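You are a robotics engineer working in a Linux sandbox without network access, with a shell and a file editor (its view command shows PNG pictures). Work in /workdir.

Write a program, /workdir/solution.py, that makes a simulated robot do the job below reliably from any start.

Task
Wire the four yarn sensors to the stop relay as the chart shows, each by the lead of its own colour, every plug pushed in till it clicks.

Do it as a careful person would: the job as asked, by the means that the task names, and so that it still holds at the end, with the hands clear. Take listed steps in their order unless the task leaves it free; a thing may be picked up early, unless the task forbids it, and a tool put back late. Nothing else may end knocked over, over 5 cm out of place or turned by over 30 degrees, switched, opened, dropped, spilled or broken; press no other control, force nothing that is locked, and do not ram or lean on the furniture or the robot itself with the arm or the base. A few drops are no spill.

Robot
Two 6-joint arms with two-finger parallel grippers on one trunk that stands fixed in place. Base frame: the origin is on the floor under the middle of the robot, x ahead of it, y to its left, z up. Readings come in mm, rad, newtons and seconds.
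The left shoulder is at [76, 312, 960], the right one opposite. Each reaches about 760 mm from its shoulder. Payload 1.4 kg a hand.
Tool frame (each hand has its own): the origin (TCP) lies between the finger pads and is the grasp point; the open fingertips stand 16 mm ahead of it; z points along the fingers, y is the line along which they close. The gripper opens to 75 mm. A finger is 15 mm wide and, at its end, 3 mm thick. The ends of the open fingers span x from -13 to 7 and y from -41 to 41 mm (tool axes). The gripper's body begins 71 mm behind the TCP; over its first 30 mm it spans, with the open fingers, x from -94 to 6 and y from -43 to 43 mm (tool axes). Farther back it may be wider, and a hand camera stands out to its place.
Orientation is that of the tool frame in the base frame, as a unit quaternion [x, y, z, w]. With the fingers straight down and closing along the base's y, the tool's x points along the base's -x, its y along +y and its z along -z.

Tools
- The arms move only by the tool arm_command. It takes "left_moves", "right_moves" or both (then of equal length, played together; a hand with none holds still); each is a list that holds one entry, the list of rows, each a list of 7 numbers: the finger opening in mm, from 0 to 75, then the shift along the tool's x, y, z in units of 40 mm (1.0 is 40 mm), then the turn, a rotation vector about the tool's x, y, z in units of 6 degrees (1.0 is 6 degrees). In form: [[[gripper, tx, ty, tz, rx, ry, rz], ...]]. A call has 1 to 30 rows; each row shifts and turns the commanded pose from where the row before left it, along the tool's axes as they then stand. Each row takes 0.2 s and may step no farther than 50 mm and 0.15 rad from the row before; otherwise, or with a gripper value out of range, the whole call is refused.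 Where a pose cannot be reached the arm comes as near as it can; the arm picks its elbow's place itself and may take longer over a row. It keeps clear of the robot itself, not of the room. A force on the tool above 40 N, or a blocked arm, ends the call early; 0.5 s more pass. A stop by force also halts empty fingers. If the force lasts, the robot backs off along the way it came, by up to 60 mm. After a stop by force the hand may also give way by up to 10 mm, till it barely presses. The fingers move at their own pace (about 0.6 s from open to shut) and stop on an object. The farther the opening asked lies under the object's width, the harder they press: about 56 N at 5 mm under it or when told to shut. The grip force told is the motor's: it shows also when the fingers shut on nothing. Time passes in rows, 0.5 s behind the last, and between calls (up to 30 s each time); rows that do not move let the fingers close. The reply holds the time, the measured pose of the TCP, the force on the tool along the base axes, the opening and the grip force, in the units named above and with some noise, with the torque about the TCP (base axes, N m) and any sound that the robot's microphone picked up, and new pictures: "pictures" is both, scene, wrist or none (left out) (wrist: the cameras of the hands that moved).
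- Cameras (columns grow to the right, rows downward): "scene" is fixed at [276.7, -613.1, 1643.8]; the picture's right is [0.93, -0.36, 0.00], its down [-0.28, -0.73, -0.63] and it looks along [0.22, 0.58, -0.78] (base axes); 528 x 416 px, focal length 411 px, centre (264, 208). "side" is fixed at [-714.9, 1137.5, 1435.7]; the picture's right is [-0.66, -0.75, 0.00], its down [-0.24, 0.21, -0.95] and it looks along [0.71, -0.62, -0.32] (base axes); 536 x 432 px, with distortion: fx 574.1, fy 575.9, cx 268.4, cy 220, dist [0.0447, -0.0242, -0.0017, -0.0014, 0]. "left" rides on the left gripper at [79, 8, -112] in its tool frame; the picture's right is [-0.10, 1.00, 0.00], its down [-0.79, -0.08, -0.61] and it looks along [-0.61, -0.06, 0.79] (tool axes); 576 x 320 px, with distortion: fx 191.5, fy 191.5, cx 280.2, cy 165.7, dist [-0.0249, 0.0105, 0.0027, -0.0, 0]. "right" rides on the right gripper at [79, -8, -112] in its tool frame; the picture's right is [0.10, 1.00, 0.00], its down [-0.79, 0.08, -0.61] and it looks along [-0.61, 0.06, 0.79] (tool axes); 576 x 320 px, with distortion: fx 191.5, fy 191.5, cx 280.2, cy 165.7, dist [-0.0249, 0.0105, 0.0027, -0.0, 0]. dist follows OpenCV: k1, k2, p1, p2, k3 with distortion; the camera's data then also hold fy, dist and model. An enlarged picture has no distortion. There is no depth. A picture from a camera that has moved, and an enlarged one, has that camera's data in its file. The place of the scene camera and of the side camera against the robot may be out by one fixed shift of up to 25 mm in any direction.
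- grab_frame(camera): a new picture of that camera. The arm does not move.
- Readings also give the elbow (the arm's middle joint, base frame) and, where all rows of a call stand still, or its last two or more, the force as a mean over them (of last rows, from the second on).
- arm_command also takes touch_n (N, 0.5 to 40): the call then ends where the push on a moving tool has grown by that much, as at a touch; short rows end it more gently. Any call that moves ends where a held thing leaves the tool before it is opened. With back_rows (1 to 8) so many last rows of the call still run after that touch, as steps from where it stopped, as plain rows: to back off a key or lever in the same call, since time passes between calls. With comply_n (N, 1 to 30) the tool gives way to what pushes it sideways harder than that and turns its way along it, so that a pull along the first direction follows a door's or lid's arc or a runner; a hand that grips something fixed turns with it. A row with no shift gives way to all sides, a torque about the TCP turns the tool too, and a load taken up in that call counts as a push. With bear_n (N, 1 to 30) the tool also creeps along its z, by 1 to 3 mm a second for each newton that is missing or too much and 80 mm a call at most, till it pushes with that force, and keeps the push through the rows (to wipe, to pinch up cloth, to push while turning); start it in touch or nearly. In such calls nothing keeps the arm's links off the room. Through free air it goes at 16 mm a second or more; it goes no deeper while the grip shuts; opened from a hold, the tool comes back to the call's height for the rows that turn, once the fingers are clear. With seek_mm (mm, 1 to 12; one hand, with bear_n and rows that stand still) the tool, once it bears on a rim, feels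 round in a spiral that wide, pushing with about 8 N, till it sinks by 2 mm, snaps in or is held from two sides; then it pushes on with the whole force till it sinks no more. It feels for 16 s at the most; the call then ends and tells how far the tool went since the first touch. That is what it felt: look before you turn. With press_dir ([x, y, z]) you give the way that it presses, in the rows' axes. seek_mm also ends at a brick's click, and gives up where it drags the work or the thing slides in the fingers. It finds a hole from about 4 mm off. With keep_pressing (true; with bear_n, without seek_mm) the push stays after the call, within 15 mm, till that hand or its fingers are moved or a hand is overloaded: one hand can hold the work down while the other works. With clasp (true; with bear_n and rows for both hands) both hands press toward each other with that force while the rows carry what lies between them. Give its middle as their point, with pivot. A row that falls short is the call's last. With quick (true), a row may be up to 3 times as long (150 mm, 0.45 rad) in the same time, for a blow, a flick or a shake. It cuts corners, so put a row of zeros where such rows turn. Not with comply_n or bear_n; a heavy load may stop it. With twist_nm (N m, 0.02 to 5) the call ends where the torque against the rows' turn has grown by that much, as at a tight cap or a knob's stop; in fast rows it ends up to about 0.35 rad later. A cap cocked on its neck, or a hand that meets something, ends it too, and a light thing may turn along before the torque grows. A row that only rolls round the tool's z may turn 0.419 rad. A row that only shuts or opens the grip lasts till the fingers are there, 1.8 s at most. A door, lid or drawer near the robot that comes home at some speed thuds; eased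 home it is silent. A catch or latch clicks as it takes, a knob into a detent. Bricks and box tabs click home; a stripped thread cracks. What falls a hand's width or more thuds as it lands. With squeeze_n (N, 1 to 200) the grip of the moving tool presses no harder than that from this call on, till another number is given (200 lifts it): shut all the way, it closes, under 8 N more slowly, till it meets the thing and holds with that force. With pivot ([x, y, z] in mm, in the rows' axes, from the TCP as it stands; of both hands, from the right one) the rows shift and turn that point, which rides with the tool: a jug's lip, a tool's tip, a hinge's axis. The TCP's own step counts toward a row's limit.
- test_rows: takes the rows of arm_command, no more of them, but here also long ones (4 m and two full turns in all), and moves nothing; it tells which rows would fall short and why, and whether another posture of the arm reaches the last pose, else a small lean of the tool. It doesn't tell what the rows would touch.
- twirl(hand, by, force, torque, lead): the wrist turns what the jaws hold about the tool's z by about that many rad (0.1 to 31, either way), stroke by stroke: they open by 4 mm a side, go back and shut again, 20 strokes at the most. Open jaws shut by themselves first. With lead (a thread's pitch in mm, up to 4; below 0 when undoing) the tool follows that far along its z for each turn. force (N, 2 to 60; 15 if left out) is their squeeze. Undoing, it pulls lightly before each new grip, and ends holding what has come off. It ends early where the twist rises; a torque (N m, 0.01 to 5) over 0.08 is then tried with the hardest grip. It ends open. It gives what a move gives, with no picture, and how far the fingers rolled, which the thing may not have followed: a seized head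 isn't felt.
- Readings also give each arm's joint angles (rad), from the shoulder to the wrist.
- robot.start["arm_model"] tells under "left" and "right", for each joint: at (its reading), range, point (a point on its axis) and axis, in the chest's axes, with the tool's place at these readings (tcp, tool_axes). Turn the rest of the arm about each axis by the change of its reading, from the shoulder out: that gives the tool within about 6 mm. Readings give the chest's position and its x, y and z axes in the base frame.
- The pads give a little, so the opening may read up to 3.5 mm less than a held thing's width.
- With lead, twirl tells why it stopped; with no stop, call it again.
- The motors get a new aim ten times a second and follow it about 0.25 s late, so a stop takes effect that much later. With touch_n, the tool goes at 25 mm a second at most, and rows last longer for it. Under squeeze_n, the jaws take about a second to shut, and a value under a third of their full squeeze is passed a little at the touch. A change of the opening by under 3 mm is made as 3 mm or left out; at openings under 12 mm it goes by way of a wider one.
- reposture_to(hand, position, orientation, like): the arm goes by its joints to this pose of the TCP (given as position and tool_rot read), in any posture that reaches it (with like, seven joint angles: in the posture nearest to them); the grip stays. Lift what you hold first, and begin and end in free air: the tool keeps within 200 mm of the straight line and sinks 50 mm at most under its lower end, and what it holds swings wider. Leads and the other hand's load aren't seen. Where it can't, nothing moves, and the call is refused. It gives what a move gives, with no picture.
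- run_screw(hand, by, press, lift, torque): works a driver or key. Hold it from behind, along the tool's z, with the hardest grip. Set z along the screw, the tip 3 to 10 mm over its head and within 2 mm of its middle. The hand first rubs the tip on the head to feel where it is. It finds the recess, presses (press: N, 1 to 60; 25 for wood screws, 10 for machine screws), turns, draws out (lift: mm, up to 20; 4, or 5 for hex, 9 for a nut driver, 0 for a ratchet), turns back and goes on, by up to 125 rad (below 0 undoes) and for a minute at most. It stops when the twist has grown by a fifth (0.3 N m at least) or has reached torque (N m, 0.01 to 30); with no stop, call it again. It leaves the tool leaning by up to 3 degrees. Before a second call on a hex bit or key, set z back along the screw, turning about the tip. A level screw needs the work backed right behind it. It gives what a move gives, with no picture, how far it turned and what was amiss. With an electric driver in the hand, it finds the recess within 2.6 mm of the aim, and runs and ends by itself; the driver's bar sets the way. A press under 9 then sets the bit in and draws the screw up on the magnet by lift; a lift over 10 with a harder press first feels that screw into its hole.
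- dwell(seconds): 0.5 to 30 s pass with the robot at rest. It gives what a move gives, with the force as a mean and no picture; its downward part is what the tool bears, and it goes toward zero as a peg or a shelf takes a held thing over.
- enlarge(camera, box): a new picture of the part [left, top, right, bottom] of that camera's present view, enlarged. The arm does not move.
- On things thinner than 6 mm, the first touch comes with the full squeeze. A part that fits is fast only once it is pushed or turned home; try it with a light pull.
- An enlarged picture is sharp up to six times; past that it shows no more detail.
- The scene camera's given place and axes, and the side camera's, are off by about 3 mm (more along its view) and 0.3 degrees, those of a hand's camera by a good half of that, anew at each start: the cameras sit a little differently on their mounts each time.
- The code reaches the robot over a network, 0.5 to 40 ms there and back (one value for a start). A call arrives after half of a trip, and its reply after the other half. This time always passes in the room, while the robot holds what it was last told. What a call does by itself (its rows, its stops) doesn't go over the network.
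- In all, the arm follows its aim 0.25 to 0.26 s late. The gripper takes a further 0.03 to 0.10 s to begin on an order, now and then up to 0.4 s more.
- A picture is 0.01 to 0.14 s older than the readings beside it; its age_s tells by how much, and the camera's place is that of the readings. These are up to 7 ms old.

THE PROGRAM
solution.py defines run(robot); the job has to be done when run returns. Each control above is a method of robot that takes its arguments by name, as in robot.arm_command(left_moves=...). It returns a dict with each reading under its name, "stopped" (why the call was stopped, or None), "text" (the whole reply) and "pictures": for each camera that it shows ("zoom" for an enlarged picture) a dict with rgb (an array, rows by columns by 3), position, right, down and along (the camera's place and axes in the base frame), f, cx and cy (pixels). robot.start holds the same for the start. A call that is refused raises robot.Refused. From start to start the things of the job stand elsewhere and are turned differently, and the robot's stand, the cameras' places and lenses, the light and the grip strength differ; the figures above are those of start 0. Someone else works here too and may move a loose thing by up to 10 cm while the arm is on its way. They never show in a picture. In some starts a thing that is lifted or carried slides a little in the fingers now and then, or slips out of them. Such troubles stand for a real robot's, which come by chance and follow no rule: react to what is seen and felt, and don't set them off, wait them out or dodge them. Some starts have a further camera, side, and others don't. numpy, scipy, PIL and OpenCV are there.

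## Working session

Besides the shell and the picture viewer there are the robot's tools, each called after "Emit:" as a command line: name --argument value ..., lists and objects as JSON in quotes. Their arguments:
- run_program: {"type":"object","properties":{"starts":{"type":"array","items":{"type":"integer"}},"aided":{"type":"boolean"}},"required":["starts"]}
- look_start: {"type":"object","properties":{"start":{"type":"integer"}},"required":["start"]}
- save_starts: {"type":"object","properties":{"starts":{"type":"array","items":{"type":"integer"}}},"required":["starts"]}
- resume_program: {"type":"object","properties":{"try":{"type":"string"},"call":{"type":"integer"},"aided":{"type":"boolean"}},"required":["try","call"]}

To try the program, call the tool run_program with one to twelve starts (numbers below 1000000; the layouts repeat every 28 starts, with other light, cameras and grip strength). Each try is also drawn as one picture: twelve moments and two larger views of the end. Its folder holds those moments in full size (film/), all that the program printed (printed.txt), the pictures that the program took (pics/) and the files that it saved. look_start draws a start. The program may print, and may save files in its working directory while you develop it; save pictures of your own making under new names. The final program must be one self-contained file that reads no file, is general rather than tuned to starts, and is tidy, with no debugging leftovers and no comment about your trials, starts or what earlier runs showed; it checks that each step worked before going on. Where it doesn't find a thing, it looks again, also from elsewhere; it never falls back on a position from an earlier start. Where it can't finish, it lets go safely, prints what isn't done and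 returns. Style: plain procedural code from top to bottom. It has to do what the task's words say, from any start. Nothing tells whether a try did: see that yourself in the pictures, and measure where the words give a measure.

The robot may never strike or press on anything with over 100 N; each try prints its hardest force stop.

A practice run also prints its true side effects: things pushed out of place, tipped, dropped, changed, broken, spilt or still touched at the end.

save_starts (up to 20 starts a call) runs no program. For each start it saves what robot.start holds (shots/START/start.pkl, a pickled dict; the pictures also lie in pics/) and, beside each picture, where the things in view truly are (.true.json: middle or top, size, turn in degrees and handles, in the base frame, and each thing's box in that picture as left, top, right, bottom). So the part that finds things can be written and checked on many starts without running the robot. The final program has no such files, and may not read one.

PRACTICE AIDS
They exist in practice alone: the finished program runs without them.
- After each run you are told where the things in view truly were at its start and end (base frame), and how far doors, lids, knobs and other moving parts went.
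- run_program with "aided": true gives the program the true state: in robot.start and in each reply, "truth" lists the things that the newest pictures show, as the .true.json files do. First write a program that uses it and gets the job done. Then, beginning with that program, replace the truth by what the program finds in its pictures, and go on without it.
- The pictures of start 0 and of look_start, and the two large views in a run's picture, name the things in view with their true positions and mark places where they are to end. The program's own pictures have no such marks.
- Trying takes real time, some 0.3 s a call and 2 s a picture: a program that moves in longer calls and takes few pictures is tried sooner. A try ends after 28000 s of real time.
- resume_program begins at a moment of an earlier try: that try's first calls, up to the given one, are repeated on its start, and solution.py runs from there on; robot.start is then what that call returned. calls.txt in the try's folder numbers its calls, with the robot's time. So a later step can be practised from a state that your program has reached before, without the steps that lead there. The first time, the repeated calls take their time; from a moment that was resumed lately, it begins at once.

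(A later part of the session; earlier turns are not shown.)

Emit:
resume_program --try "025_start40" --call 258

```text
start 40: the program ran to its end; ended at 384 s after 42 calls; force stops 0; side effects: none; picture: runs/026_start40/film.png
truly, at the start (base frame, mm): red lead middle [637.0, 382.0, 742.0]; red plug middle [757.0, 420.0, 746.0], turned -64.0 degrees; red plug middle [777.0, 378.0, 746.0], turned -64.0 degrees; yellow lead middle [421.0, 344.0, 742.0]; yellow plug middle [558.0, 353.0, 746.0], turned -96.0 degrees; yellow plug middle [553.0, 308.0, 746.0], turned -96.0 degrees; green lead middle [612.0, -229.0, 743.0]; green plug middle [731.0, -209.0, 746.0], turned -91.0 degrees; green plug middle [730.0, -255.0, 746.0], turned -91.0 degrees; blue lead middle [577.0, -319.0, 742.0]; blue plug middle [708.0, -357.0, 746.0], turned -116.0 degrees; blue plug middle [688.0, -399.0, 746.0], turned -116.0 degrees
truly, at the end (base frame, mm): red lead middle [458.0, 139.0, 770.0]; red plug middle [474.0, 228.0, 780.0], turned -90.0 degrees; red plug middle [474.0, 23.0, 779.0], turned 90.0 degrees; yellow lead middle [369.0, 48.0, 756.0]; yellow plug middle [474.0, -67.0, 779.0], turned -91.0 degrees; yellow plug middle [474.0, 154.0, 780.0], turned -90.0 degrees; green lead middle [612.0, -229.0, 743.0]; green plug middle [731.0, -209.0, 746.0], turned -91.0 degrees; green plug middle [730.0, -255.0, 746.0], turned -91.0 degrees; blue lead middle [577.0, -319.0, 742.0]; blue plug middle [708.0, -357.0, 746.0], turned -116.0 degrees; blue plug middle [688.0, -399.0, 746.0], turned -116.0 degrees; wiring chart middle [815.0, 63.0, 873.0], turned -99.0 degrees
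 r+13 94s
```

```bash
cd /workdir; ls; ls dev dev/parts; wc -l dev/core.py; cat dev/drop.txt dev/cap.txt
```

```text
dev
pics
runs
shots
solution.py
start0
dev:
__pycache__
ba.py
build.sh
cal6.pkl
cap.txt
core.py
crop.py
devsolution.py
drop.txt
e40.py
e41.py
e42.py
e43.py
e44.py
e45.py
ed.py
err0.py
exp_cal.py
fiterr.py
geo.py
geo2.py
hand.pkl
hand2.pkl
idx.py
kin.py
lay.pkl
looks.pkl
lst.py
m.py
mont.py
parts
parts_021
parts_024
rec.py
res.py
resume.txt
sh.py
surveys.pkl
t1.py
t10.py
t11.py
t12.py
t13.py
t14.py
t15.py
t2.py
t20.py
t21.py
t22.py
t23.py
t24.py
t25.py
t26.py
t27.py
t28.py
t29.py
t3.py
t30.py
t31.py
t32.py
t33.py
t34.py
t35.py
t36.py
t4.py
t5.py
t6.py
t7.py
t8.py
t9.py
tr.sh
trace.py
v
vs.py

dev/parts:
10_head.py
20_geom.py
30_move.py
40_see.py
50_row.py
55_chart.py
60_plug.py
70_clear.py
75_survey.py
80_pick.py
85_insert.py
90_run.py
1157 dev/core.py
0
900
```

```bash
cd /workdir; sed -n 1,420p dev/core.py
```

```text
"""Wire the four yarn sensors to the stop relay as the chart shows.

Lengths are in mm.  A pose is a 4 x 4 matrix in the base frame.
"""
import itertools
from types import SimpleNamespace

import cv2
import numpy as np
from scipy import ndimage
from scipy.optimize import least_squares, linear_sum_assignment
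from scipy.spatial import ConvexHull
from scipy.spatial.transform import Rotation

COLOURS = ("red", "yellow", "green", "blue")
SIDE = {"left": 1, "right": -1}
TABLE_Z = 740.0

# The row of sensors and relay: origin amid the sockets, x into them, y to the left, z up.
SOCKET_HEIGHT = 40.0
SENSOR_Y = {"red": 228.0, "yellow": 154.0, "green": -154.0, "blue": -228.0}
CHANNEL_Y = {1: 67.5, 2: 22.5, 3: -22.5, 4: -67.5}
# Dark marks on its front: the eight holes, then the middles of the relay's four numerals.
MARKS = np.array([[0.0, y, 0.0] for y in (*CHANNEL_Y.values(), *SENSOR_Y.values())]
                 + [[0.95, 67.55, 24.15], [0.95, 22.65, 24.75], [0.95, -23.1, 25.15], [0.95, -68.3, 24.95]])
MARK_AREA = np.array([35.0] * 8 + [125.0, 147.0, 147.0, 152.0])

# A plug: origin amid its square body, x toward the pin, z up.
BODY_HALF = np.array([15.0, 6.5, 6.5])
BODY_ROUNDING = 2.9
PIN_TIP = 25.0
BOOT_END = -25.0

# The chart's face: origin amid its lower edge, y to the left, z up the sheet.
CHART_LEAN = np.radians(27)
CHART_CORNERS = [(x, y, z) for x, z in ((0, 0), (0, 297), (172, 88)) for y in (-210, 210)]
CHART_LINES_Z = (201.0, 153.3, 105.7, 58.0)
CHART_NUMERAL_Y = -139.0
NUMERALS = {1: "..###.. #####.. ...##.. ...##.. ...##.. ...##.. ...##.. #######",
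            2: ".#####. ##...## .....## ....##. ..###.. .##.... ##..... #######",
            3: ".#####. ##...## .....## ..####. ....### .....## ##...## .#####.",
            4: "...###. ..####. ..#.##. .#..##. #...##. ####### ....##. ....##."}

# The hand, in the tool's frame, and how stiffly the joints hold their aim (N mm a rad).
FINGERTIP = np.array([7.0, 0.0, 16.0])
GRIP_OPENING = 24.0
CORD_PINCH = 2.0
STIFFNESS = np.array([80, 80, 80, 80, 9.5, 9.5, 9.5]) * 1000

# From where the left hand looks at the row: x, y, z, yaw and tilt in the row's frame.  The right mirrors it.
ROW_LOOKS = ((-70, 130, 130, -20, 25), (-10, 40, 150, 10, 30), (-100, -30, 50, 0, 38), (-130, 200, 50, 0, 30),
             (-40, 60, 130, 25, 50), (-60, 270, 100, -25, 32))
# From where it looks for plugs, each with two corners of the area that it searches.
STATIONS = (((-50, 380, 300, 0, 22), (10, 170), (330, 590)),
            ((-120, 360, 230, 0, 6), (-200, 130), (60, 590)),
            ((-120, 100, 230, 0, 6), (-200, -120), (0, 300)),
            ((40, 250, 260, 0, 24), (40, 60), (330, 450)),
            ((-40, 470, 260, -20, 25), (0, 100), (400, 590)))
# Where it lays a plug to take it anew.
READY_SPOTS = [(x, y) for x in (20, 70, 120) for y in (340, 380, 420, 460)] + [(-85, y) for y in (0, 60, 120, 190, 280)]


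# ---------------------------------------------------------------- geometry

def pose_of(position=(0, 0, 0), turn=(0, 0, 0)):
    """The pose with this position and rotation vector."""
    pose = np.eye(4)
    pose[:3, :3] = cv2.Rodrigues(np.array(turn, float))[0]
    pose[:3, 3] = position
    return pose


def level_pose(position, yaw):
    return pose_of(position, (0, 0, yaw))


def hand_pose(position, yaw, tilt):
    """A tool pose with the fingers down, then tilted forward by `tilt` degrees toward `yaw`."""
    return level_pose(position, yaw) @ pose_of(turn=(0, np.radians(180 - tilt), 0))


def place(pose, points):
    return np.asarray(points, float) @ pose[:3, :3].T + pose[:3, 3]


def local(pose, points):
    return (np.asarray(points, float) - pose[:3, 3]) @ pose[:3, :3]


def turn_of(pose):
    return Rotation.from_matrix(pose[:3, :3]).as_rotvec()


def yaw_of(pose):
    return np.arctan2(-pose[0, 1], pose[1, 1])


def between(start, end, share):
    """The pose this share of the straight way from start to end."""
    step = np.linalg.inv(start) @ end
    return start @ pose_of(share * step[:3, 3], share * turn_of(step))


def forward(arm, angles):
    """The tool's pose at these joint angles, with the joints' axes and points."""
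    model, link = arm.model, arm.chest
    axes, points = [], []
    for axis, point, turn in zip(model["axis"], model["point"], angles - model["at"]):
        axes.append(link[:3, :3] @ axis)
        points.append(place(link, point))
        joint = pose_of(turn=np.multiply(axis, turn))
        joint[:3, 3] = point - joint[:3, :3] @ point
        link = link @ joint
    tool = pose_of(model["tcp"], turn_of(np.transpose(model["tool_axes"])))
    return link @ tool, np.array(axes), np.array(points)


def inverse(arm, pose):
    """The joint readings at which the tool truly has this pose, or None if it is out of easy reach."""
    angles, pose = np.array(arm.model["at"]), pose_of(-arm.misplaced) @ pose
    low, high = np.transpose(arm.model["range"])
    spare = np.array([0.05, 0.05, 0.0, 0.25, 0.05, 0.05, 0.08])
    for _ in range(25):
        now, axes, points = forward(arm, angles + arm.offsets)
        miss = np.r_[pose[:3, 3] - now[:3, 3], 200 * turn_of(pose @ np.linalg.inv(now))]
        if np.linalg.norm(miss) < 0.3:
            return angles
        slope = np.r_[np.cross(axes, now[:3, 3] - points).T, 200 * axes.T]
        step = np.linalg.solve(slope.T @ slope + 25 * np.eye(7), slope.T @ miss)
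        angles = np.clip(angles + step / max(1, abs(step).max() / 0.5), low + spare, high - spare)
    return None


def hidden_error(arm, angles):
    """The motion that takes the tool from where the motors read it to where it truly is."""
    return pose_of(arm.misplaced) @ forward(arm, angles + arm.offsets)[0] @ np.linalg.inv(forward(arm, angles)[0])


# ---------------------------------------------------------------- moving

def new_arm(robot, name):
    start = robot.start
    arm = SimpleNamespace(
        robot=robot, name=name, side=SIDE[name], model=start["arm_model"][name],
        chest=pose_of(start["chest position"], turn_of(np.transpose(start["chest axes"]))),
        offsets=np.zeros(7), misplaced=np.zeros(3), opening=75.0)
    take_reading(arm, start)
    arm.home = hand_pose((250, arm.side * 470, 990), 0, 0)
    arm.lens = start["pictures"][name]
    arm.camera = np.linalg.inv(arm.read) @ given_pose(arm.lens)
    return arm


def take_reading(arm, reply):
    arm.read = pose_of(reply[arm.name + "_position"],
                       Rotation.from_quat(reply[arm.name + "_tool_rot"]).as_rotvec())
    arm.angles = np.array(reply[arm.name + "_joint angles"])
    arm.width = reply[arm.name + "_grip_width"]
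    arm.squeeze = reply[arm.name + "_grip_force"]
    arm.force = np.array(reply[arm.name + "_wrist_force"])


def tool_pose(arm):
    return hidden_error(arm, arm.angles) @ arm.read


def shift(arm, step, pace=30.0, rest=0, **options):
    """Move the tool by `step`, a pose in its own axes, at `pace` mm a row; gives the reply."""
    count = np.ceil(max(np.linalg.norm(step[:3, 3]) / pace, np.linalg.norm(turn_of(step)) / 0.13, 1))
    poses = [between(np.eye(4), step, s) for s in np.linspace(0, 1, min(int(count), 30 - rest) + 1)]
    rows = []
    for before, after in zip(poses, poses[1:]):
        row = np.linalg.inv(before) @ after
        rows.append(np.r_[arm.opening, row[:3, 3] / 40, np.degrees(turn_of(row)) / 6].tolist())
    rows += [[float(arm.opening)] + [0.0] * 6] * rest
    reply = arm.robot.arm_command(**{arm.name + "_moves": [rows]}, **options)
    take_reading(arm, reply)
    return reply


def move(arm, pose, **options):
    """Move the tool straight to a true pose; gives the reply."""
    angles = inverse(arm, pose)
    aim = np.linalg.inv(hidden_error(arm, arm.angles if angles is None else angles)) @ pose
    return shift(arm, np.linalg.inv(arm.read) @ aim, **options)


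def settle(arm, pose):
    """Work against the joints' friction till the tool is at the pose; False if it meets something."""
    def miss():
        return np.linalg.norm(tool_pose(arm)[:3, 3] - pose[:3, 3])

    for within in (2, 2, 4, 6):
        if miss() > within and move(arm, pose, pace=8)["stopped"]:
            return False
    return miss() < 12


def pushing_aim(arm, angles, hold, force):
    """Where to aim the tool so that it pushes with this force along the held plug, which set out from `angles`.

    The joints give way like springs, so each is aimed past its place by as much as it will give.
    """
    tool, axes, points = forward(arm, angles)
    plug = tool @ np.linalg.inv(hold)
    give = np.cross(axes, plug[:3, 3] - points) @ plug[:3, 0] / STIFFNESS
    gone = local(plug, (forward(arm, arm.angles)[0] @ np.linalg.inv(hold))[:3, 3])[0]
    return pose_of(gone * plug[:3, 0]) @ forward(arm, angles + give * force)[0]


def set_fingers(arm, opening, wait=True):
    """Open or shut the fingers, now or during the next move."""
    arm.opening = opening
    if wait and shift(arm, np.eye(4), rest=2)["stopped"]:
        shift(arm, np.eye(4), rest=2)


# ---------------------------------------------------------------- pictures

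def given_pose(picture):
    axes = np.transpose([picture["right"], picture["down"], picture["along"]])
    return pose_of(picture["position"], turn_of(axes))


def view_of(picture, pose):
    return SimpleNamespace(rgb=picture["rgb"], pose=pose, f=picture["f"],
                           centre=np.array([picture["cx"], picture["cy"]]) - 0.5)


def project(view, points):
    seen = local(view.pose, points)
    return view.f * seen[..., :2] / np.maximum(seen[..., 2:], 1.0) + view.centre


def on_level(view, pixel, height):
    """The point at this height that a pixel shows."""
    ray = view.pose[:3, :3] @ np.append((pixel - view.centre) / view.f, 1)
    return view.pose[:3, 3] + ray * (height - view.pose[2, 3]) / ray[2]


def sample(image, pixels):
    """The image at a grid of pixel positions; black outside it."""
    pixels = np.clip(pixels, -9, 9999).astype(np.float32)
    return cv2.remap(image, pixels[..., 0], pixels[..., 1], cv2.INTER_LINEAR)


def enlarged(arm, box):
    picture = arm.robot.enlarge(camera=arm.name, box=[int(round(b)) for b in box])["pictures"]["zoom"]
    arm.read = given_pose(picture) @ np.linalg.inv(arm.camera)
    return view_of(picture, tool_pose(arm) @ arm.camera)


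def look_at(arm, points, least_zoom=1.0):
    """Enlarged views of the hand's camera that between them cover these points."""
    size = np.array(arm.lens["rgb"].shape[1::-1])
    whole = view_of(arm.lens, tool_pose(arm) @ arm.camera)
    pixels = np.clip(project(whole, points), 0, size)
    low, high = pixels.min(0), pixels.max(0)
    half = size / np.clip(min(size / (high - low + 1)), least_zoom, 6.0) / 2
    middles = []
    for first, last, reach, limit in zip(low, high, half, size):
        count = 1 + int(np.ceil(max(last - first - 2 * reach, 0) / (1.6 * reach)))
        spread = np.linspace(first + reach, last - reach, count) if count > 1 else [(first + last) / 2]
        middles.append(np.clip(spread, reach, limit - reach))
    return [enlarged(arm, np.r_[middle - half, middle + half]) for middle in itertools.product(*middles)]


def corners(low, high):
    return np.array(list(itertools.product(*zip(low, high))), float)


def colourfulness(rgb, colour):
    """How purely each pixel has this colour: about 0.7 on a plug, under 0.25 on the bench."""
    r, g, b = np.moveaxis(np.asarray(rgb, np.float32), -1, 0)
    excess = {"red": lambda: r - np.maximum(g, b) - np.maximum(g - b, 0),
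              "yellow": lambda: np.minimum(r, g) - b,
              "green": lambda: g - np.maximum(r, b),
              "blue": lambda: b - np.maximum(r, g)}[colour]()
    return excess / (np.maximum(np.maximum(r, g), b) + 8)


def plan_view(views, low, high):
    """Views from one place, joined into one that looks straight down with a pixel to the mm of bench."""
    eye = views[0].pose[:3, 3]
    x, y = np.meshgrid(np.arange(high[0], low[0], -1.0), np.arange(high[1], low[1], -1.0), indexing="ij")
    ground = np.dstack([x, y, np.full(x.shape, TABLE_Z + 2)])
    total = 0
    for view in views:
        covered = np.dstack([view.rgb, np.ones(view.rgb.shape[:2])]).astype(np.float32)
        total = total + sample(covered, project(view, ground))
    return SimpleNamespace(rgb=total[..., :3] / np.maximum(total[..., 3:], 1e-3),
                           pose=pose_of(eye, np.array([1, -1, 0]) * np.pi / np.sqrt(2)),
                           f=eye[2] - TABLE_Z - 2, centre=np.array([high[1] - eye[1], high[0] - eye[0]]),
                           ground=ground)


# ---------------------------------------------------------------- the sensors and the relay

def rough_row(view):
    """The row's pose from the colours of its four sensors, and how well they were seen."""
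    x, y, yaw = np.meshgrid(np.arange(380, 640, 4.0), np.arange(-200, 201, 4.0), np.radians(np.arange(-24, 25)))
    score = 0
    for colour, along in SENSOR_Y.items():
        image = cv2.GaussianBlur(np.clip(colourfulness(view.rgb, colour) * 5 - 1.25, 0, 1), (0, 0), 1.0)
        for depth, aside in corners((10, along - 10), (38, along + 10)):
            top = np.stack([x + depth * np.cos(yaw) - aside * np.sin(yaw),
                            y + depth * np.sin(yaw) + aside * np.cos(yaw), np.full(x.shape, TABLE_Z + 70)], -1)
            for drop in (0, 45):
                score = score + sample(image, project(view, top - (0, 0, drop)).reshape(len(x), -1, 2)) / 32
    best = score.reshape(x.shape) > score.max() - 0.02
    return level_pose((x[best].mean(), y[best].mean(), TABLE_Z + SOCKET_HEIGHT), yaw[best].mean()), score.max()


def dark_spots(view, row):
    """Dark spots on a light ground in the plane of the row's front: y, z, area, roundness."""
    scale = 3
    y, z = np.meshgrid(np.arange(-300, 300, 1 / scale), np.arange(-70, 90, 1 / scale))
    pixels = project(view, place(row, np.dstack([0 * y, y, z])))
    rgb = sample(cv2.GaussianBlur(view.rgb.astype(np.float32), (0, 0), 0.7), pixels)
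    grey = rgb.min(2)
    ground = cv2.morphologyEx(grey, cv2.MORPH_CLOSE, cv2.getStructuringElement(cv2.MORPH_ELLIPSE, (37, 37)))
    labels, _ = ndimage.label((grey < 0.6 * ground) & (ground > 30))
    spots = []
    for number, box in enumerate(ndimage.find_objects(labels), 1):
        inside = labels[box] == number
        area = inside.sum() / scale ** 2
        if 20 < area < 260 and np.percentile(rgb[box][inside].max(1) / ground[box][inside], 70) < 0.65:
            spot = np.array([y[box][inside], z[box][inside]])
            spots.append([*spot.mean(1), area, area / (2 * np.pi * spot.var(1).sum())])
    return np.reshape(spots, (-1, 4))


def pair_marks(spots, slack):
    """Index pairs (spot, mark) under the best turn, stretch and shift (up to `slack`) of the spots."""
    found, marks = spots[:, 0] + 1j * spots[:, 1], MARKS[:, 1] + 1j * MARKS[:, 2]
    alike = (abs(np.log(spots[:, 2:3] / MARK_AREA)) < 0.3 + slack / 300) \
        & ((spots[:, 3:] > 0.93) == (MARKS[:, 2] == 0))
    options = np.argwhere(alike & (abs(found[:, None] - marks) < slack))
    best, best_score = np.zeros((0, 2), int), 0
    for (a, m), (b, n) in itertools.combinations(options, 2):
        if a == b or m == n:
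            continue
        stretch = (marks[n] - marks[m]) / (found[b] - found[a])
        if abs(stretch - 1) < 0.03 + slack / 350:
            miss = abs(((found - found[a]) * stretch + marks[m])[:, None] - marks)
            near = alike & (miss < 2 + slack / 20)
            score = (1 - miss[near] / 12).sum() - abs(stretch - 1)
            if score > best_score:
                best, best_score = np.argwhere(near), score
    return best


def sight_marks(views, row, slack):
    """Sightings (view, marks in the row's frame, their pixels) for each view that shows some."""
    sightings = []
    for view in views:
        spots = dark_spots(view, row)
        spot, mark = pair_marks(spots, slack).T
        if len(spot):
            pixels = project(view, place(row, np.insert(spots[spot, :2], 0, 0, axis=1)))
            sightings.append((view, MARKS[mark], pixels))
    return sightings


def sighting_misses(sightings, row):
    """How far the marks lie from where they were seen, in units of a sighting's usual error."""
    misses = []
    for view, marks, pixels in sightings:
        points = place(row, marks)
        usual = 0.2 + np.where(marks[:, 2:] == 0, 0.08, 0.2) * view.f / local(view.pose, points)[:, 2:]
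        misses.append((project(view, points) - pixels) / usual)
    return np.concatenate(misses).ravel()


def fit_row(sightings, row, slack):
    """The row's pose as these sightings show it."""
    middle = pose_of(np.concatenate([marks for _, marks, _ in sightings]).mean(0))
    spread = np.repeat([slack / 3, slack / 1000], 3)

    def moved(change):
        return row @ middle @ pose_of(*(change * spread).reshape(2, 3)) @ np.linalg.inv(middle)

    fit = least_squares(lambda change: np.r_[sighting_misses(sightings, moved(change)), change],
                        np.zeros(6), loss="soft_l1")
    return moved(fit.x)


def study_row(arm, row, known):
    """The row's pose as the hand's camera sees it; None unless most of its marks show."""
    if not known:
        sightings = sight_marks(look_at(arm, place(row, corners((0, -140, -40), (0, 140, 70)))), row, 70)
        if not sightings or len(sightings[0][1]) < 7:
            return None
        row = fit_row(sightings, row, 70)
    sightings = sight_marks(look_at(arm, place(row, corners((0, -245, 0), (0, 245, 20))), 2.4), row, 25)
    marks = {tuple(mark) for _, marks, _ in sightings for mark in marks}
    return fit_row(sightings, row, 70) if len(marks) >= 7 else None


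def reconcile(arms, looks, row):
    """The row's true pose from the looks at it; also sets what each arm's readings are out by."""
    def apply(change):
        for arm, values in zip(arms, change[3:].reshape(len(arms), -1)):
            angles = next((angles for other, angles, _, _ in looks if other is arm), arm.angles)
            arm.offsets = np.radians([0.3, 1.5, 0, 1.2, 2.2, 2.2, 2.5]) * values[:7]
            arm.misplaced = 3.5 * values[7:] + (forward(arm, angles)[0] - forward(arm, angles + arm.offsets)[0])[:3, 3]
        return row @ level_pose((40 * change[0], 40 * change[1], 0), np.radians(1.5) * change[2])

    def misses(change):
        true_row, out = apply(change), [change]
        for arm, angles, read, seen_from in looks:
            miss = np.linalg.inv(hidden_error(arm, angles) @ read) @ true_row @ seen_from
            out += [miss[:3, 3], turn_of(miss) / np.radians(0.2)]
        return np.concatenate(out)

    return apply(least_squares(misses, np.zeros(3 + 10 * len(arms)), loss="soft_l1", f_scale=3, xtol=1e-3).x)


def calibrate(arms, row):
    """Look at the relay with each hand from several sides; gives the row's true pose, or None."""
```

```bash
cd /workdir; sed -n 420,800p dev/core.py
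```

```text
    """Look at the relay with each hand from several sides; gives the row's true pose, or None."""
    looks = []
    for arm in arms:
        own = []
        for x, y, z, yaw, tilt in ROW_LOOKS:
            move(arm, row @ hand_pose((x, arm.side * y, z), arm.side * np.radians(yaw), tilt), rest=2)
            seen = study_row(arm, row, bool(own))
            if seen is not None:
                own.append((arm, arm.angles, arm.read, np.linalg.inv(seen) @ tool_pose(arm)))
                row = reconcile(arms, looks + own, row)
            if len(own) == 4:
                break
        move(arm, arm.home)
        if not own:
            return None
        looks += own
    return row


# ---------------------------------------------------------------- the chart

def chart_pose(view, row):
    """The pose of the chart's face, from its four coloured lines on white."""
    tint = np.max([colourfulness(view.rgb, colour) for colour in COLOURS], axis=0)
    ink, paper = np.clip(tint * 5 - 1.25, 0, 1), np.clip(view.rgb.min(2) / np.percentile(view.rgb, 90), 0, 1)
    x, y, yaw = np.meshgrid(np.arange(50, 380, 5.0), np.arange(-250, 251, 5.0), np.radians(np.arange(-40, 41, 2)))
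    score = 0
    for image, spots in ((ink, ((187, 13), (104, -13), (75, 0), (-94, 0), (-108, 0))),
                         (paper, ((200, 0), (88, 20), (-75, -12), (-101, 20), (-180, 0)))):
        image = cv2.GaussianBlur(image.astype(np.float32), (0, 0), 1.5)
        for line, (aside, above) in itertools.product(CHART_LINES_Z, spots):
            depth, height = (line + above) * np.sin(CHART_LEAN), (line + above) * np.cos(CHART_LEAN)
            spot = np.stack([x + depth * np.cos(yaw) - aside * np.sin(yaw),
                             y + depth * np.sin(yaw) + aside * np.cos(yaw),
                             np.full(x.shape, height - SOCKET_HEIGHT)], -1)
            score = score + sample(image, project(view, place(row, spot.reshape(len(x), -1, 3))))
    best = score.reshape(x.shape) > score.max() - 0.3
    return row @ level_pose((x[best].mean(), y[best].mean(), -SOCKET_HEIGHT), yaw[best].mean()) \
        @ pose_of(turn=(0, CHART_LEAN, 0))


def numeral_image(number):
    ink = np.float32([[cell == "#" for cell in line] for line in NUMERALS[number].split()])
    return 1 - cv2.GaussianBlur(np.pad(cv2.resize(ink, (21, 28), interpolation=cv2.INTER_AREA), 3), (0, 0), 1.2)


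def read_chart(view, chart):
    """The channel that the chart gives each colour, or None if it cannot be read in this view."""
    def patch(y, z, half):
        aside, up = np.meshgrid(np.arange(y + half, y - half, -1), np.arange(z + half, z - half, -1))
        return sample(view.rgb.astype(np.float32), project(view, place(chart, np.dstack([0 * up, aside, up]))))

    colours = [max(COLOURS, key=lambda colour: colourfulness(patch(145, z, 16), colour).mean())
               for z in CHART_LINES_Z]
    likeness = np.array([[cv2.matchTemplate(patch(CHART_NUMERAL_Y, z, 26).mean(2), numeral_image(number),
                                            cv2.TM_CCOEFF_NORMED).max() for number in NUMERALS]
                         for z in CHART_LINES_Z])
    lines, numerals = linear_sum_assignment(-likeness)
    if len(set(colours)) < 4 or likeness[lines, numerals].min() < 0.7:
        return None
    return {colour: int(numeral) + 1 for colour, numeral in zip(colours, numerals)}


# ---------------------------------------------------------------- the plugs

def body_points():
    """Points on the rounded corners of a plug's body."""
    ways = np.array([way for way in itertools.product(range(5), repeat=3) if sum(way) == 4], float)
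    ways /= np.linalg.norm(ways, axis=1, keepdims=True)
    return (corners((-1, -1, -1), (1, 1, 1))[:, None] * (BODY_HALF + BODY_ROUNDING * (ways - 1))).reshape(-1, 3)


def tube_points(*rings):
    """Points on rings (x, radius) round a plug's axis."""
    return np.array([(x, radius * np.cos(a), radius * np.sin(a))
                     for x, radius in rings for a in np.radians(np.arange(0, 360, 30))])


def silhouette(pixels, shape):
    """A mask of the convex hull of these pixel positions."""
    mask = np.zeros(shape, np.uint8)
    hull = cv2.convexHull(np.round(np.clip(pixels, -5000, 5000) * 8).astype(np.int32))
    return cv2.fillConvexPoly(mask, hull, 1, shift=3) > 0


def widen(mask, radius):
    disc = cv2.getStructuringElement(cv2.MORPH_ELLIPSE, (2 * radius + 1, 2 * radius + 1))
    return cv2.dilate(mask.astype(np.uint8), disc) > 0


def lying_plugs(plan, colour, allowed, least=1.1):
    """Poses of this colour's plugs in a plan view: a coloured block, bare bench round it, a dark boot."""
    tinted = np.clip((colourfulness(plan.rgb, colour) - 0.22) / 0.2, 0, 1)
    light = plan.rgb.max(2)
    dark = np.clip(1.4 * (1 - light / (cv2.morphologyEx(light, cv2.MORPH_CLOSE, np.ones((19, 19))) + 1)), 0, 1)
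    layers = (tinted, dark * (1 - tinted))
    thickness = cv2.distanceTransform(((tinted > 0.5) & allowed).astype(np.uint8), cv2.DIST_L2, 5)
    peaks = np.argwhere((thickness > 4.5) & (thickness == ndimage.maximum_filter(thickness, 9)))
    body, boot = body_points(), tube_points((-BODY_HALF[0], 3.2), (BOOT_END, 2.0))
    cord = tube_points((BOOT_END - 2, 1.5), (BOOT_END - 10, 1.5))
    found, tried, half, reach = [], [], 45, 14
    for peak in peaks[:, ::-1]:
        if any(abs(peak - other).max() < 8 for other in tried):
            continue
        tried.append(peak)
        windows = [cv2.getRectSubPix(layer, (2 * (half + reach) + 1,) * 2, peak.tolist()) for layer in layers]
        # A plug lies flat, or nose down where its cord is propped up.
        for (pitch, height), yaw in itertools.product(((0, 6.5), (0.45, 13)), np.radians(np.arange(-180, 180, 7.5))):
            turn = level_pose((0, 0, 0), yaw) @ pose_of(turn=(0, pitch, 0))
            pose = pose_of(on_level(plan, peak, TABLE_Z + height)) @ turn
            block, neck, tail = (silhouette(project(plan, place(pose, part)) - peak + half, (2 * half + 1,) * 2)
                                 for part in (0.93 * body, boot, cord))
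            neck, around = neck & ~block, widen(block, 5) & ~widen(block, 1)
            patterns = (block / block.sum() - 0.8 * around / around.sum() + 0.25 * tail / max(tail.sum(), 1)
                        - 0.3 * neck / max(neck.sum(), 1), 0.5 * neck / max(neck.sum(), 1))
            score = sum(cv2.matchTemplate(window, pattern.astype(np.float32), cv2.TM_CCORR)
                        for window, pattern in zip(windows, patterns))
            _, best, _, where = cv2.minMaxLoc(score)
            found.append((best - 0.15 * pitch, pose_of(on_level(plan, peak + where - reach, TABLE_Z + height)) @ turn))
    plugs = []
    for score, pose in sorted(found, key=lambda entry: -entry[0]):
        if score > least and all(np.linalg.norm(local(pose, other[:3, 3]) / (24, 11, 11)) > 1 for _, other in plugs):
            plugs.append((score, pose))
    return plugs


def outline(view, plug):
    """Evenly spread points (in the plug's frame) on the outline of its body, with their image normals."""
    body = body_points()
    pixels = project(view, place(plug, body))
    ring = cv2.convexHull(pixels.astype(np.float32), returnPoints=False)[:, 0]
    ring = np.append(ring, ring[0])
    sides = np.diff(pixels[ring], axis=0)
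    lengths = np.linalg.norm(sides, axis=1)
    run = np.append(0, np.cumsum(lengths))
    stations = (np.arange(120) + 0.5) / 120 * run[-1]
    side = np.searchsorted(run, stations) - 1
    points = np.transpose([np.interp(stations, run, body[ring, axis]) for axis in range(3)])
    normals = sides[side, ::-1] * (1, -1) / lengths[side, None]
    boot = tube_points((-BODY_HALF[0], 5.0), (BOOT_END, 3.8), (BOOT_END - 12, 3.8))
    hidden = silhouette(project(view, place(plug, boot)), view.rgb.shape[:2]).astype(np.float32)
    free = sample(hidden, project(view, place(plug, points))[None])[0] < 0.5
    return points[free], normals[free]


def edge_offsets(rgb, colour, pixels, normals, reach, scale):
    """How far along each normal (in pixels) the colour ends in a sharp edge, and how clear that edge is."""
    band = max(4, int(2 * 1.6 * scale))
    steps = np.arange(-int(2 * reach * scale) - band, int(2 * reach * scale) + band + 1) / 2
    lines = pixels[:, None] + steps[:, None] * normals[:, None]
    across = sample(rgb, lines)
    tint = np.clip((colourfulness(across, colour) - 0.15) / 0.35, 0, 1)
    inner = ndimage.maximum_filter1d(tint, band, origin=(band - 1) // 2)
    outer = np.roll(ndimage.uniform_filter1d(tint, band // 2), -band // 4 - 3, axis=1)
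    change = np.linalg.norm(np.gradient(np.sqrt(across + 20), axis=1), axis=2)
    clarity = change * np.clip(inner - outer, 0, 0.4) / 0.4 * (1 - 0.3 * abs(steps) / steps[-1])
    at = band + np.argmax(clarity[:, band:-band], axis=1)
    each, near = np.arange(len(at)), at[:, None] + np.arange(-3, 4)
    weights = np.maximum(change[each[:, None], near] - 0.6 * change[each, at, None], 0) + 1e-6
    ends = lines[each, at + 4]
    framed = np.all((ends > 1) & (ends < np.array(rgb.shape[1::-1]) - 2), axis=1)
    return np.average(steps[near], 1, weights), (clarity[each, at] > 0.1) & framed


def fit_plug(view, colour, guess, spread, tool=None, depth=20.0):
    """A plug's pose from its outline, and the share of the outline that agrees with the picture.

    `spread` tells how far off the guess may be along (mm) and about (degrees) the plug's axes, `depth` how far
    along the line of sight.  `tool` is the pose of a hand that holds the plug, whose fingers hide its sides.
    """
    rgb = cv2.GaussianBlur(view.rgb.astype(np.float32), (0, 0), 0.9)
    scale = view.f / local(view.pose, guess[:3, 3])[2]
    spread = np.r_[spread[:3], np.radians(spread[3:])]
    change = np.zeros(6)

    def moved(change):
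        return guess @ pose_of(*(change * spread).reshape(2, 3))

    for reach in (5.0, 4.0, 2.5, 1.5, 0.8, 0.8):
        points, normals = outline(view, moved(change))
        if tool is not None:
            free = (abs(points[:, 1]) < 5.3) | (local(tool, place(moved(change), points))[:, 0] > FINGERTIP[0])
            points, normals = points[free], normals[free]
        if len(points) < 20:
            return guess, 0.0
        pixels = project(view, place(moved(change), points))
        offsets, clear = edge_offsets(rgb, colour, pixels, normals, reach, scale)
        usual = max(0.1 * reach * scale, 0.4)

        def gaps(change):
            return ((project(view, place(moved(change), points)) - pixels) * normals).sum(1) - offsets

        def misses(change):
            gap = gaps(change)[clear] / usual
            farther = np.diff([np.linalg.norm(pose[:3, 3] - view.pose[:3, 3]) for pose in (guess, moved(change))])
            return np.r_[0.6 * np.sign(gap) * np.sqrt(np.log1p(gap ** 2)), change, farther / depth]

        change = least_squares(misses, change, max_nfev=15).x
    return moved(change), np.mean(clear & (abs(gaps(change)) < max(0.3 * scale, 1.2)))


# ---------------------------------------------------------------- keeping clear of things

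def solids(bench, plug_radius=7):
    """The corners of the relay, the sensors, their yarn guides, the chart and the plugs that are in."""
    boxes = [corners((1, -99, -40), (71, 99, 40))]
    for y in SENSOR_Y.values():
        boxes += [corners((1, y - 18, -40), (49, y + 18, 30)), corners((10, y - 10, 30), (45, y + 10, 62))]
    boxes += [corners((-40, y - plug_radius, -plug_radius), (0, y + plug_radius, plug_radius)) for y in bench.seated]
    return [place(bench.row, box) for box in boxes] + [place(bench.chart, CHART_CORNERS)]


def hand_points(opening):
    """Points on the fingers, the gripper's body, the wrist and the camera, in the tool's frame."""
    slices = [(z, max(0.93 * z - 20, -97), 7, opening / 2 + 3 + 0.004 * (16 - z) ** 2)
              for z in (16, 5, -10, -25, -40, -55, -68)]
    slices += [(-52, -97, 7, opening / 2 + 10), (-110, -97, 94, 28), (-90, -97, 7, 43), (-97, 64, 94, 26),
               (-135, -73, 94, 28), (-150, -140, -16, 45), (-220, -140, -16, 45)]
    return np.array([(x, y, z) for z, front, back, half in slices
                     for x in np.linspace(front, back, 6) for y in np.linspace(-half, half, 4)])


def clearance(bench, poses, opening=GRIP_OPENING):
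    """The least distance between the hand, at any of these poses, and the things on the bench."""
    hand = hand_points(opening)
    points = np.concatenate([place(pose, hand) for pose in poses])
    faces = (ConvexHull(solid).equations for solid in solids(bench))
    return min((points @ face[:, :3].T + face[:, 3]).max(1).min() for face in faces)


def within_reach(arm, pose):
    """This pose, or one that is drawn back and tilted just so far that the arm need not stretch for it."""
    for step in range(10):
        nearer = pose_of((-8 * step, 0, 0)) @ pose @ pose_of(turn=(0, -0.03 * step, 0))
        angles = inverse(arm, nearer)
        if angles is not None and angles[3] > 0.45:
            return nearer
    return pose


def travel(arm, bench, goal, height=150, pace=35, opening=None, arch=0):
    """Rise to this height over the bench, go round the end of the row if need be, and come to goal.

    Before the row the way lies higher by `arch`, so that a cord trails below the plug and not across its pin.
    The fingers go to `opening` on the last leg.  Tells whether the way was free.
    """
    def at(pose, spot):
        return pose_of(place(bench.row, spot), turn_of(pose))

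    def way(level, outside):
        legs, in_front = [], []
        for end in (tool_pose(arm), goal):
            x, y, z = local(bench.row, end[:3, 3])
            z, wide = max(z, level - SOCKET_HEIGHT), np.sign(y) * max(abs(y), outside)
            in_front.append(0 if x < 0 else np.sign(y))
            turns = [(min(x, -80 - arch / 2), y, z + arch)] if x < 0 else [(x, wide, z), (-105, wide, z + arch)]
            legs.append([at(end, spot) for spot in [(x, y, z)] + turns])
        count = 1 if outside == 0 else 2 if in_front[0] == in_front[1] else 3
        return legs[0][:count] + legs[1][:count][::-1]

    def room(poses):
        steps = [between(a, b, share) for a, b in zip(poses, poses[1:]) for share in np.linspace(0.1, 1, 12)]
        wanted = np.clip(clearance(bench, [poses[0], poses[-1]], arm.width) - 2, 1, 12)
        return min(clearance(bench, steps, arm.width) - wanted, 0)

    outsides = (320, 380) if height < 100 else (0, 1, 380)
    poses = max((way(height + extra, outside) for extra in (0, 45, 110) for outside in outsides), key=room)
    for pose, following in zip(poses, poses[1:] + [goal]):
        apart = (np.linalg.norm(pose[:3, 3] - other[:3, 3]) for other in (tool_pose(arm), following))
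        if min(apart) > 8 and move(arm, within_reach(arm, pose), pace=pace)["stopped"]:
            return False
    arm.opening = opening or arm.opening
    return not move(arm, goal, pace=pace, rest=1)["stopped"]


def park(arm, bench):
    travel(arm, bench, arm.home)


# ---------------------------------------------------------------- finding the loose plugs

def survey(arm, bench, station, colours):
    """The loose plugs of these colours that the hand's camera sees from a station; keeps the plan view."""
    (x, y, z, yaw, tilt), low, high = station
    pose = bench.row @ hand_pose((x, arm.side * y, z), arm.side * np.radians(yaw), tilt)
    travel(arm, bench, within_reach(arm, pose), opening=75.0)
    area = place(bench.row, corners((*low, -SOCKET_HEIGHT), (*high, -SOCKET_HEIGHT)) * (1, arm.side, 1))
    plan = plan_view(look_at(arm, area, 3.0), area.min(0) - 40, area.max(0) + 40)
    plan.bare = ~np.any([silhouette(project(plan, solid), plan.rgb.shape[:2]) for solid in solids(bench, 11)], axis=0)
    bench.plans.append(plan)
    return [SimpleNamespace(colour=colour, pose=pose, score=score)
            for colour in colours for score, pose in lying_plugs(plan, colour, plan.bare)]


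def open_sockets(bench, colour):
    """The sockets (by their place along the row) that still wait for a plug of this colour."""
    return [y for y in (SENSOR_Y[colour], CHANNEL_Y[bench.wiring[colour]]) if y not in bench.seated]


def setbacks(bench, plug):
    """What has been tried with this plug where it lies now."""
    return [action for colour, spot, action in bench.tried
            if colour == plug.colour and np.linalg.norm(local(plug.pose, spot)) < 20]


def likeliest(bench, seen):
    """The clearest of these sightings of plugs, one for each plug that can still be loose."""
    plugs = []
    for plug in sorted(seen, key=lambda plug: 0.1 * len(setbacks(bench, plug)) - plug.score):
        apart = [np.linalg.norm(local(plug.pose, other.pose[:3, 3])) for other in plugs if other.colour == plug.colour]
        if len(apart) < len(open_sockets(bench, plug.colour)) and min(apart, default=99) > 18:
            plugs.append(plug)
    return plugs


def lead_at(bench, colour, points):
    """How surely (0 to 1) the latest plan views show this colour lying at a grid of points on the bench."""
    tints = [colourfulness(sample(plan.rgb, project(plan, points)), colour)
             * sample(np.float32(plan.bare), project(plan, points)) for plan in bench.plans]
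    return np.clip(5 * np.max(tints, axis=0) - 1.25, 0, 1)


def clutter(bench, own, spot):
    """The cost of other cords where the fingers would close at this spot of the lead of colour `own`."""
    x, y = np.meshgrid(np.arange(-18, 19.0), np.arange(-19, 20.0))
    points = place(spot, np.dstack([x, y, 0 * x]))
    others = np.max([lead_at(bench, colour, points) * ((colour != own) | (abs(y) > 11)) for colour in COLOURS], 0)
    return 35 * np.mean(others * np.where(abs(y) < 15, 1, 0.4))


def cord_of(bench, plug):
    """Poses every 5 mm along the cord from a plug's boot, each with its x toward the plug."""
    spot, heading = np.append(place(plug.pose, (BOOT_END, 0, 0))[:2], TABLE_Z + 2), yaw_of(plug.pose)
    bends, ahead = np.radians(np.arange(-24, 25, 3)), np.arange(4, 19.0, 2)[:, None, None]
    poses = []
    while len(poses) < 34:
        ways = -np.transpose([np.cos(heading + bends), np.sin(heading + bends), 0 * bends])
        along = lead_at(bench, plug.colour, spot + ahead * ways).mean(0)
        score = ndimage.gaussian_filter1d(along, 2) - 0.3 * abs(bends)
        if score.max() < 0.12:
            break
        spot, heading = spot + 5 * ways[score.argmax()], heading + bends[score.argmax()]
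        poses.append(level_pose(spot, heading))
    return poses


# ---------------------------------------------------------------- taking and laying down

def grips(tilts, skews=(0,), leans=(0,), ends=(1,), cord=0.0):
    """Ways to take a lying plug, or its cord so many mm behind it, the plainest first; angles are in degrees.

    `hold` is the tool's pose in the frame of a plug that the fingertips hold by the middle of its body.
    `approach` is its pose before they shut: it may be skewed or lean, as shutting turns the plug square.
    """
    ways = []
    for (rank, tilt), skew, lean, end in itertools.product(enumerate(tilts), skews, leans, ends):
        opening = GRIP_OPENING + 0.4 * abs(skew)
        hold = level_pose((0, 0, 0), np.arccos(end)) @ hand_pose((-7, 0, -5.5), 0, tilt) @ pose_of(-FINGERTIP)
        twist = level_pose((0, 0, opening / 2 * np.radians(abs(lean))), np.radians(skew)) \
            @ pose_of(turn=(np.radians(lean), 0, 0))
        cost = 0.05 * rank + (skew / 45) ** 2 + abs(lean) / 25 + 0.5 * (1 - end)
        ways.append(SimpleNamespace(hold=hold, approach=twist @ hold, opening=opening, cord=cord, cost=cost))
    return sorted(ways, key=lambda grip: grip.cost)


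def can_take(arm, bench, pose, opening=GRIP_OPENING):
    return clearance(bench, [pose_of((0, 0, up)) @ pose for up in (0, 20, 45, 80)], opening) > 4 \
        and all(inverse(arm, pose_of(spare) @ pose) is not None for spare in ((0, 0, 0), (15, 0, 0), (0, 0, 30)))


def first_grip(arm, bench, spot, ways):
    return next((grip for grip in ways if can_take(arm, bench, spot @ grip.approach, grip.opening)), None)


def seat_roll(arm, bench, socket_y, hold):
    """How far to roll a held plug about its pin so that the arm can push it home; None if it cannot."""
    if hold is None or hold[0, 2] > np.sin(np.radians(52)):
        return None
    for roll in -arm.side * np.radians([0, 10, 20, 30]):
        pose = bench.row @ pose_of((-BODY_HALF[0], socket_y, 0), (roll, 0, 0)) @ hold
        angles = inverse(arm, pose)
```

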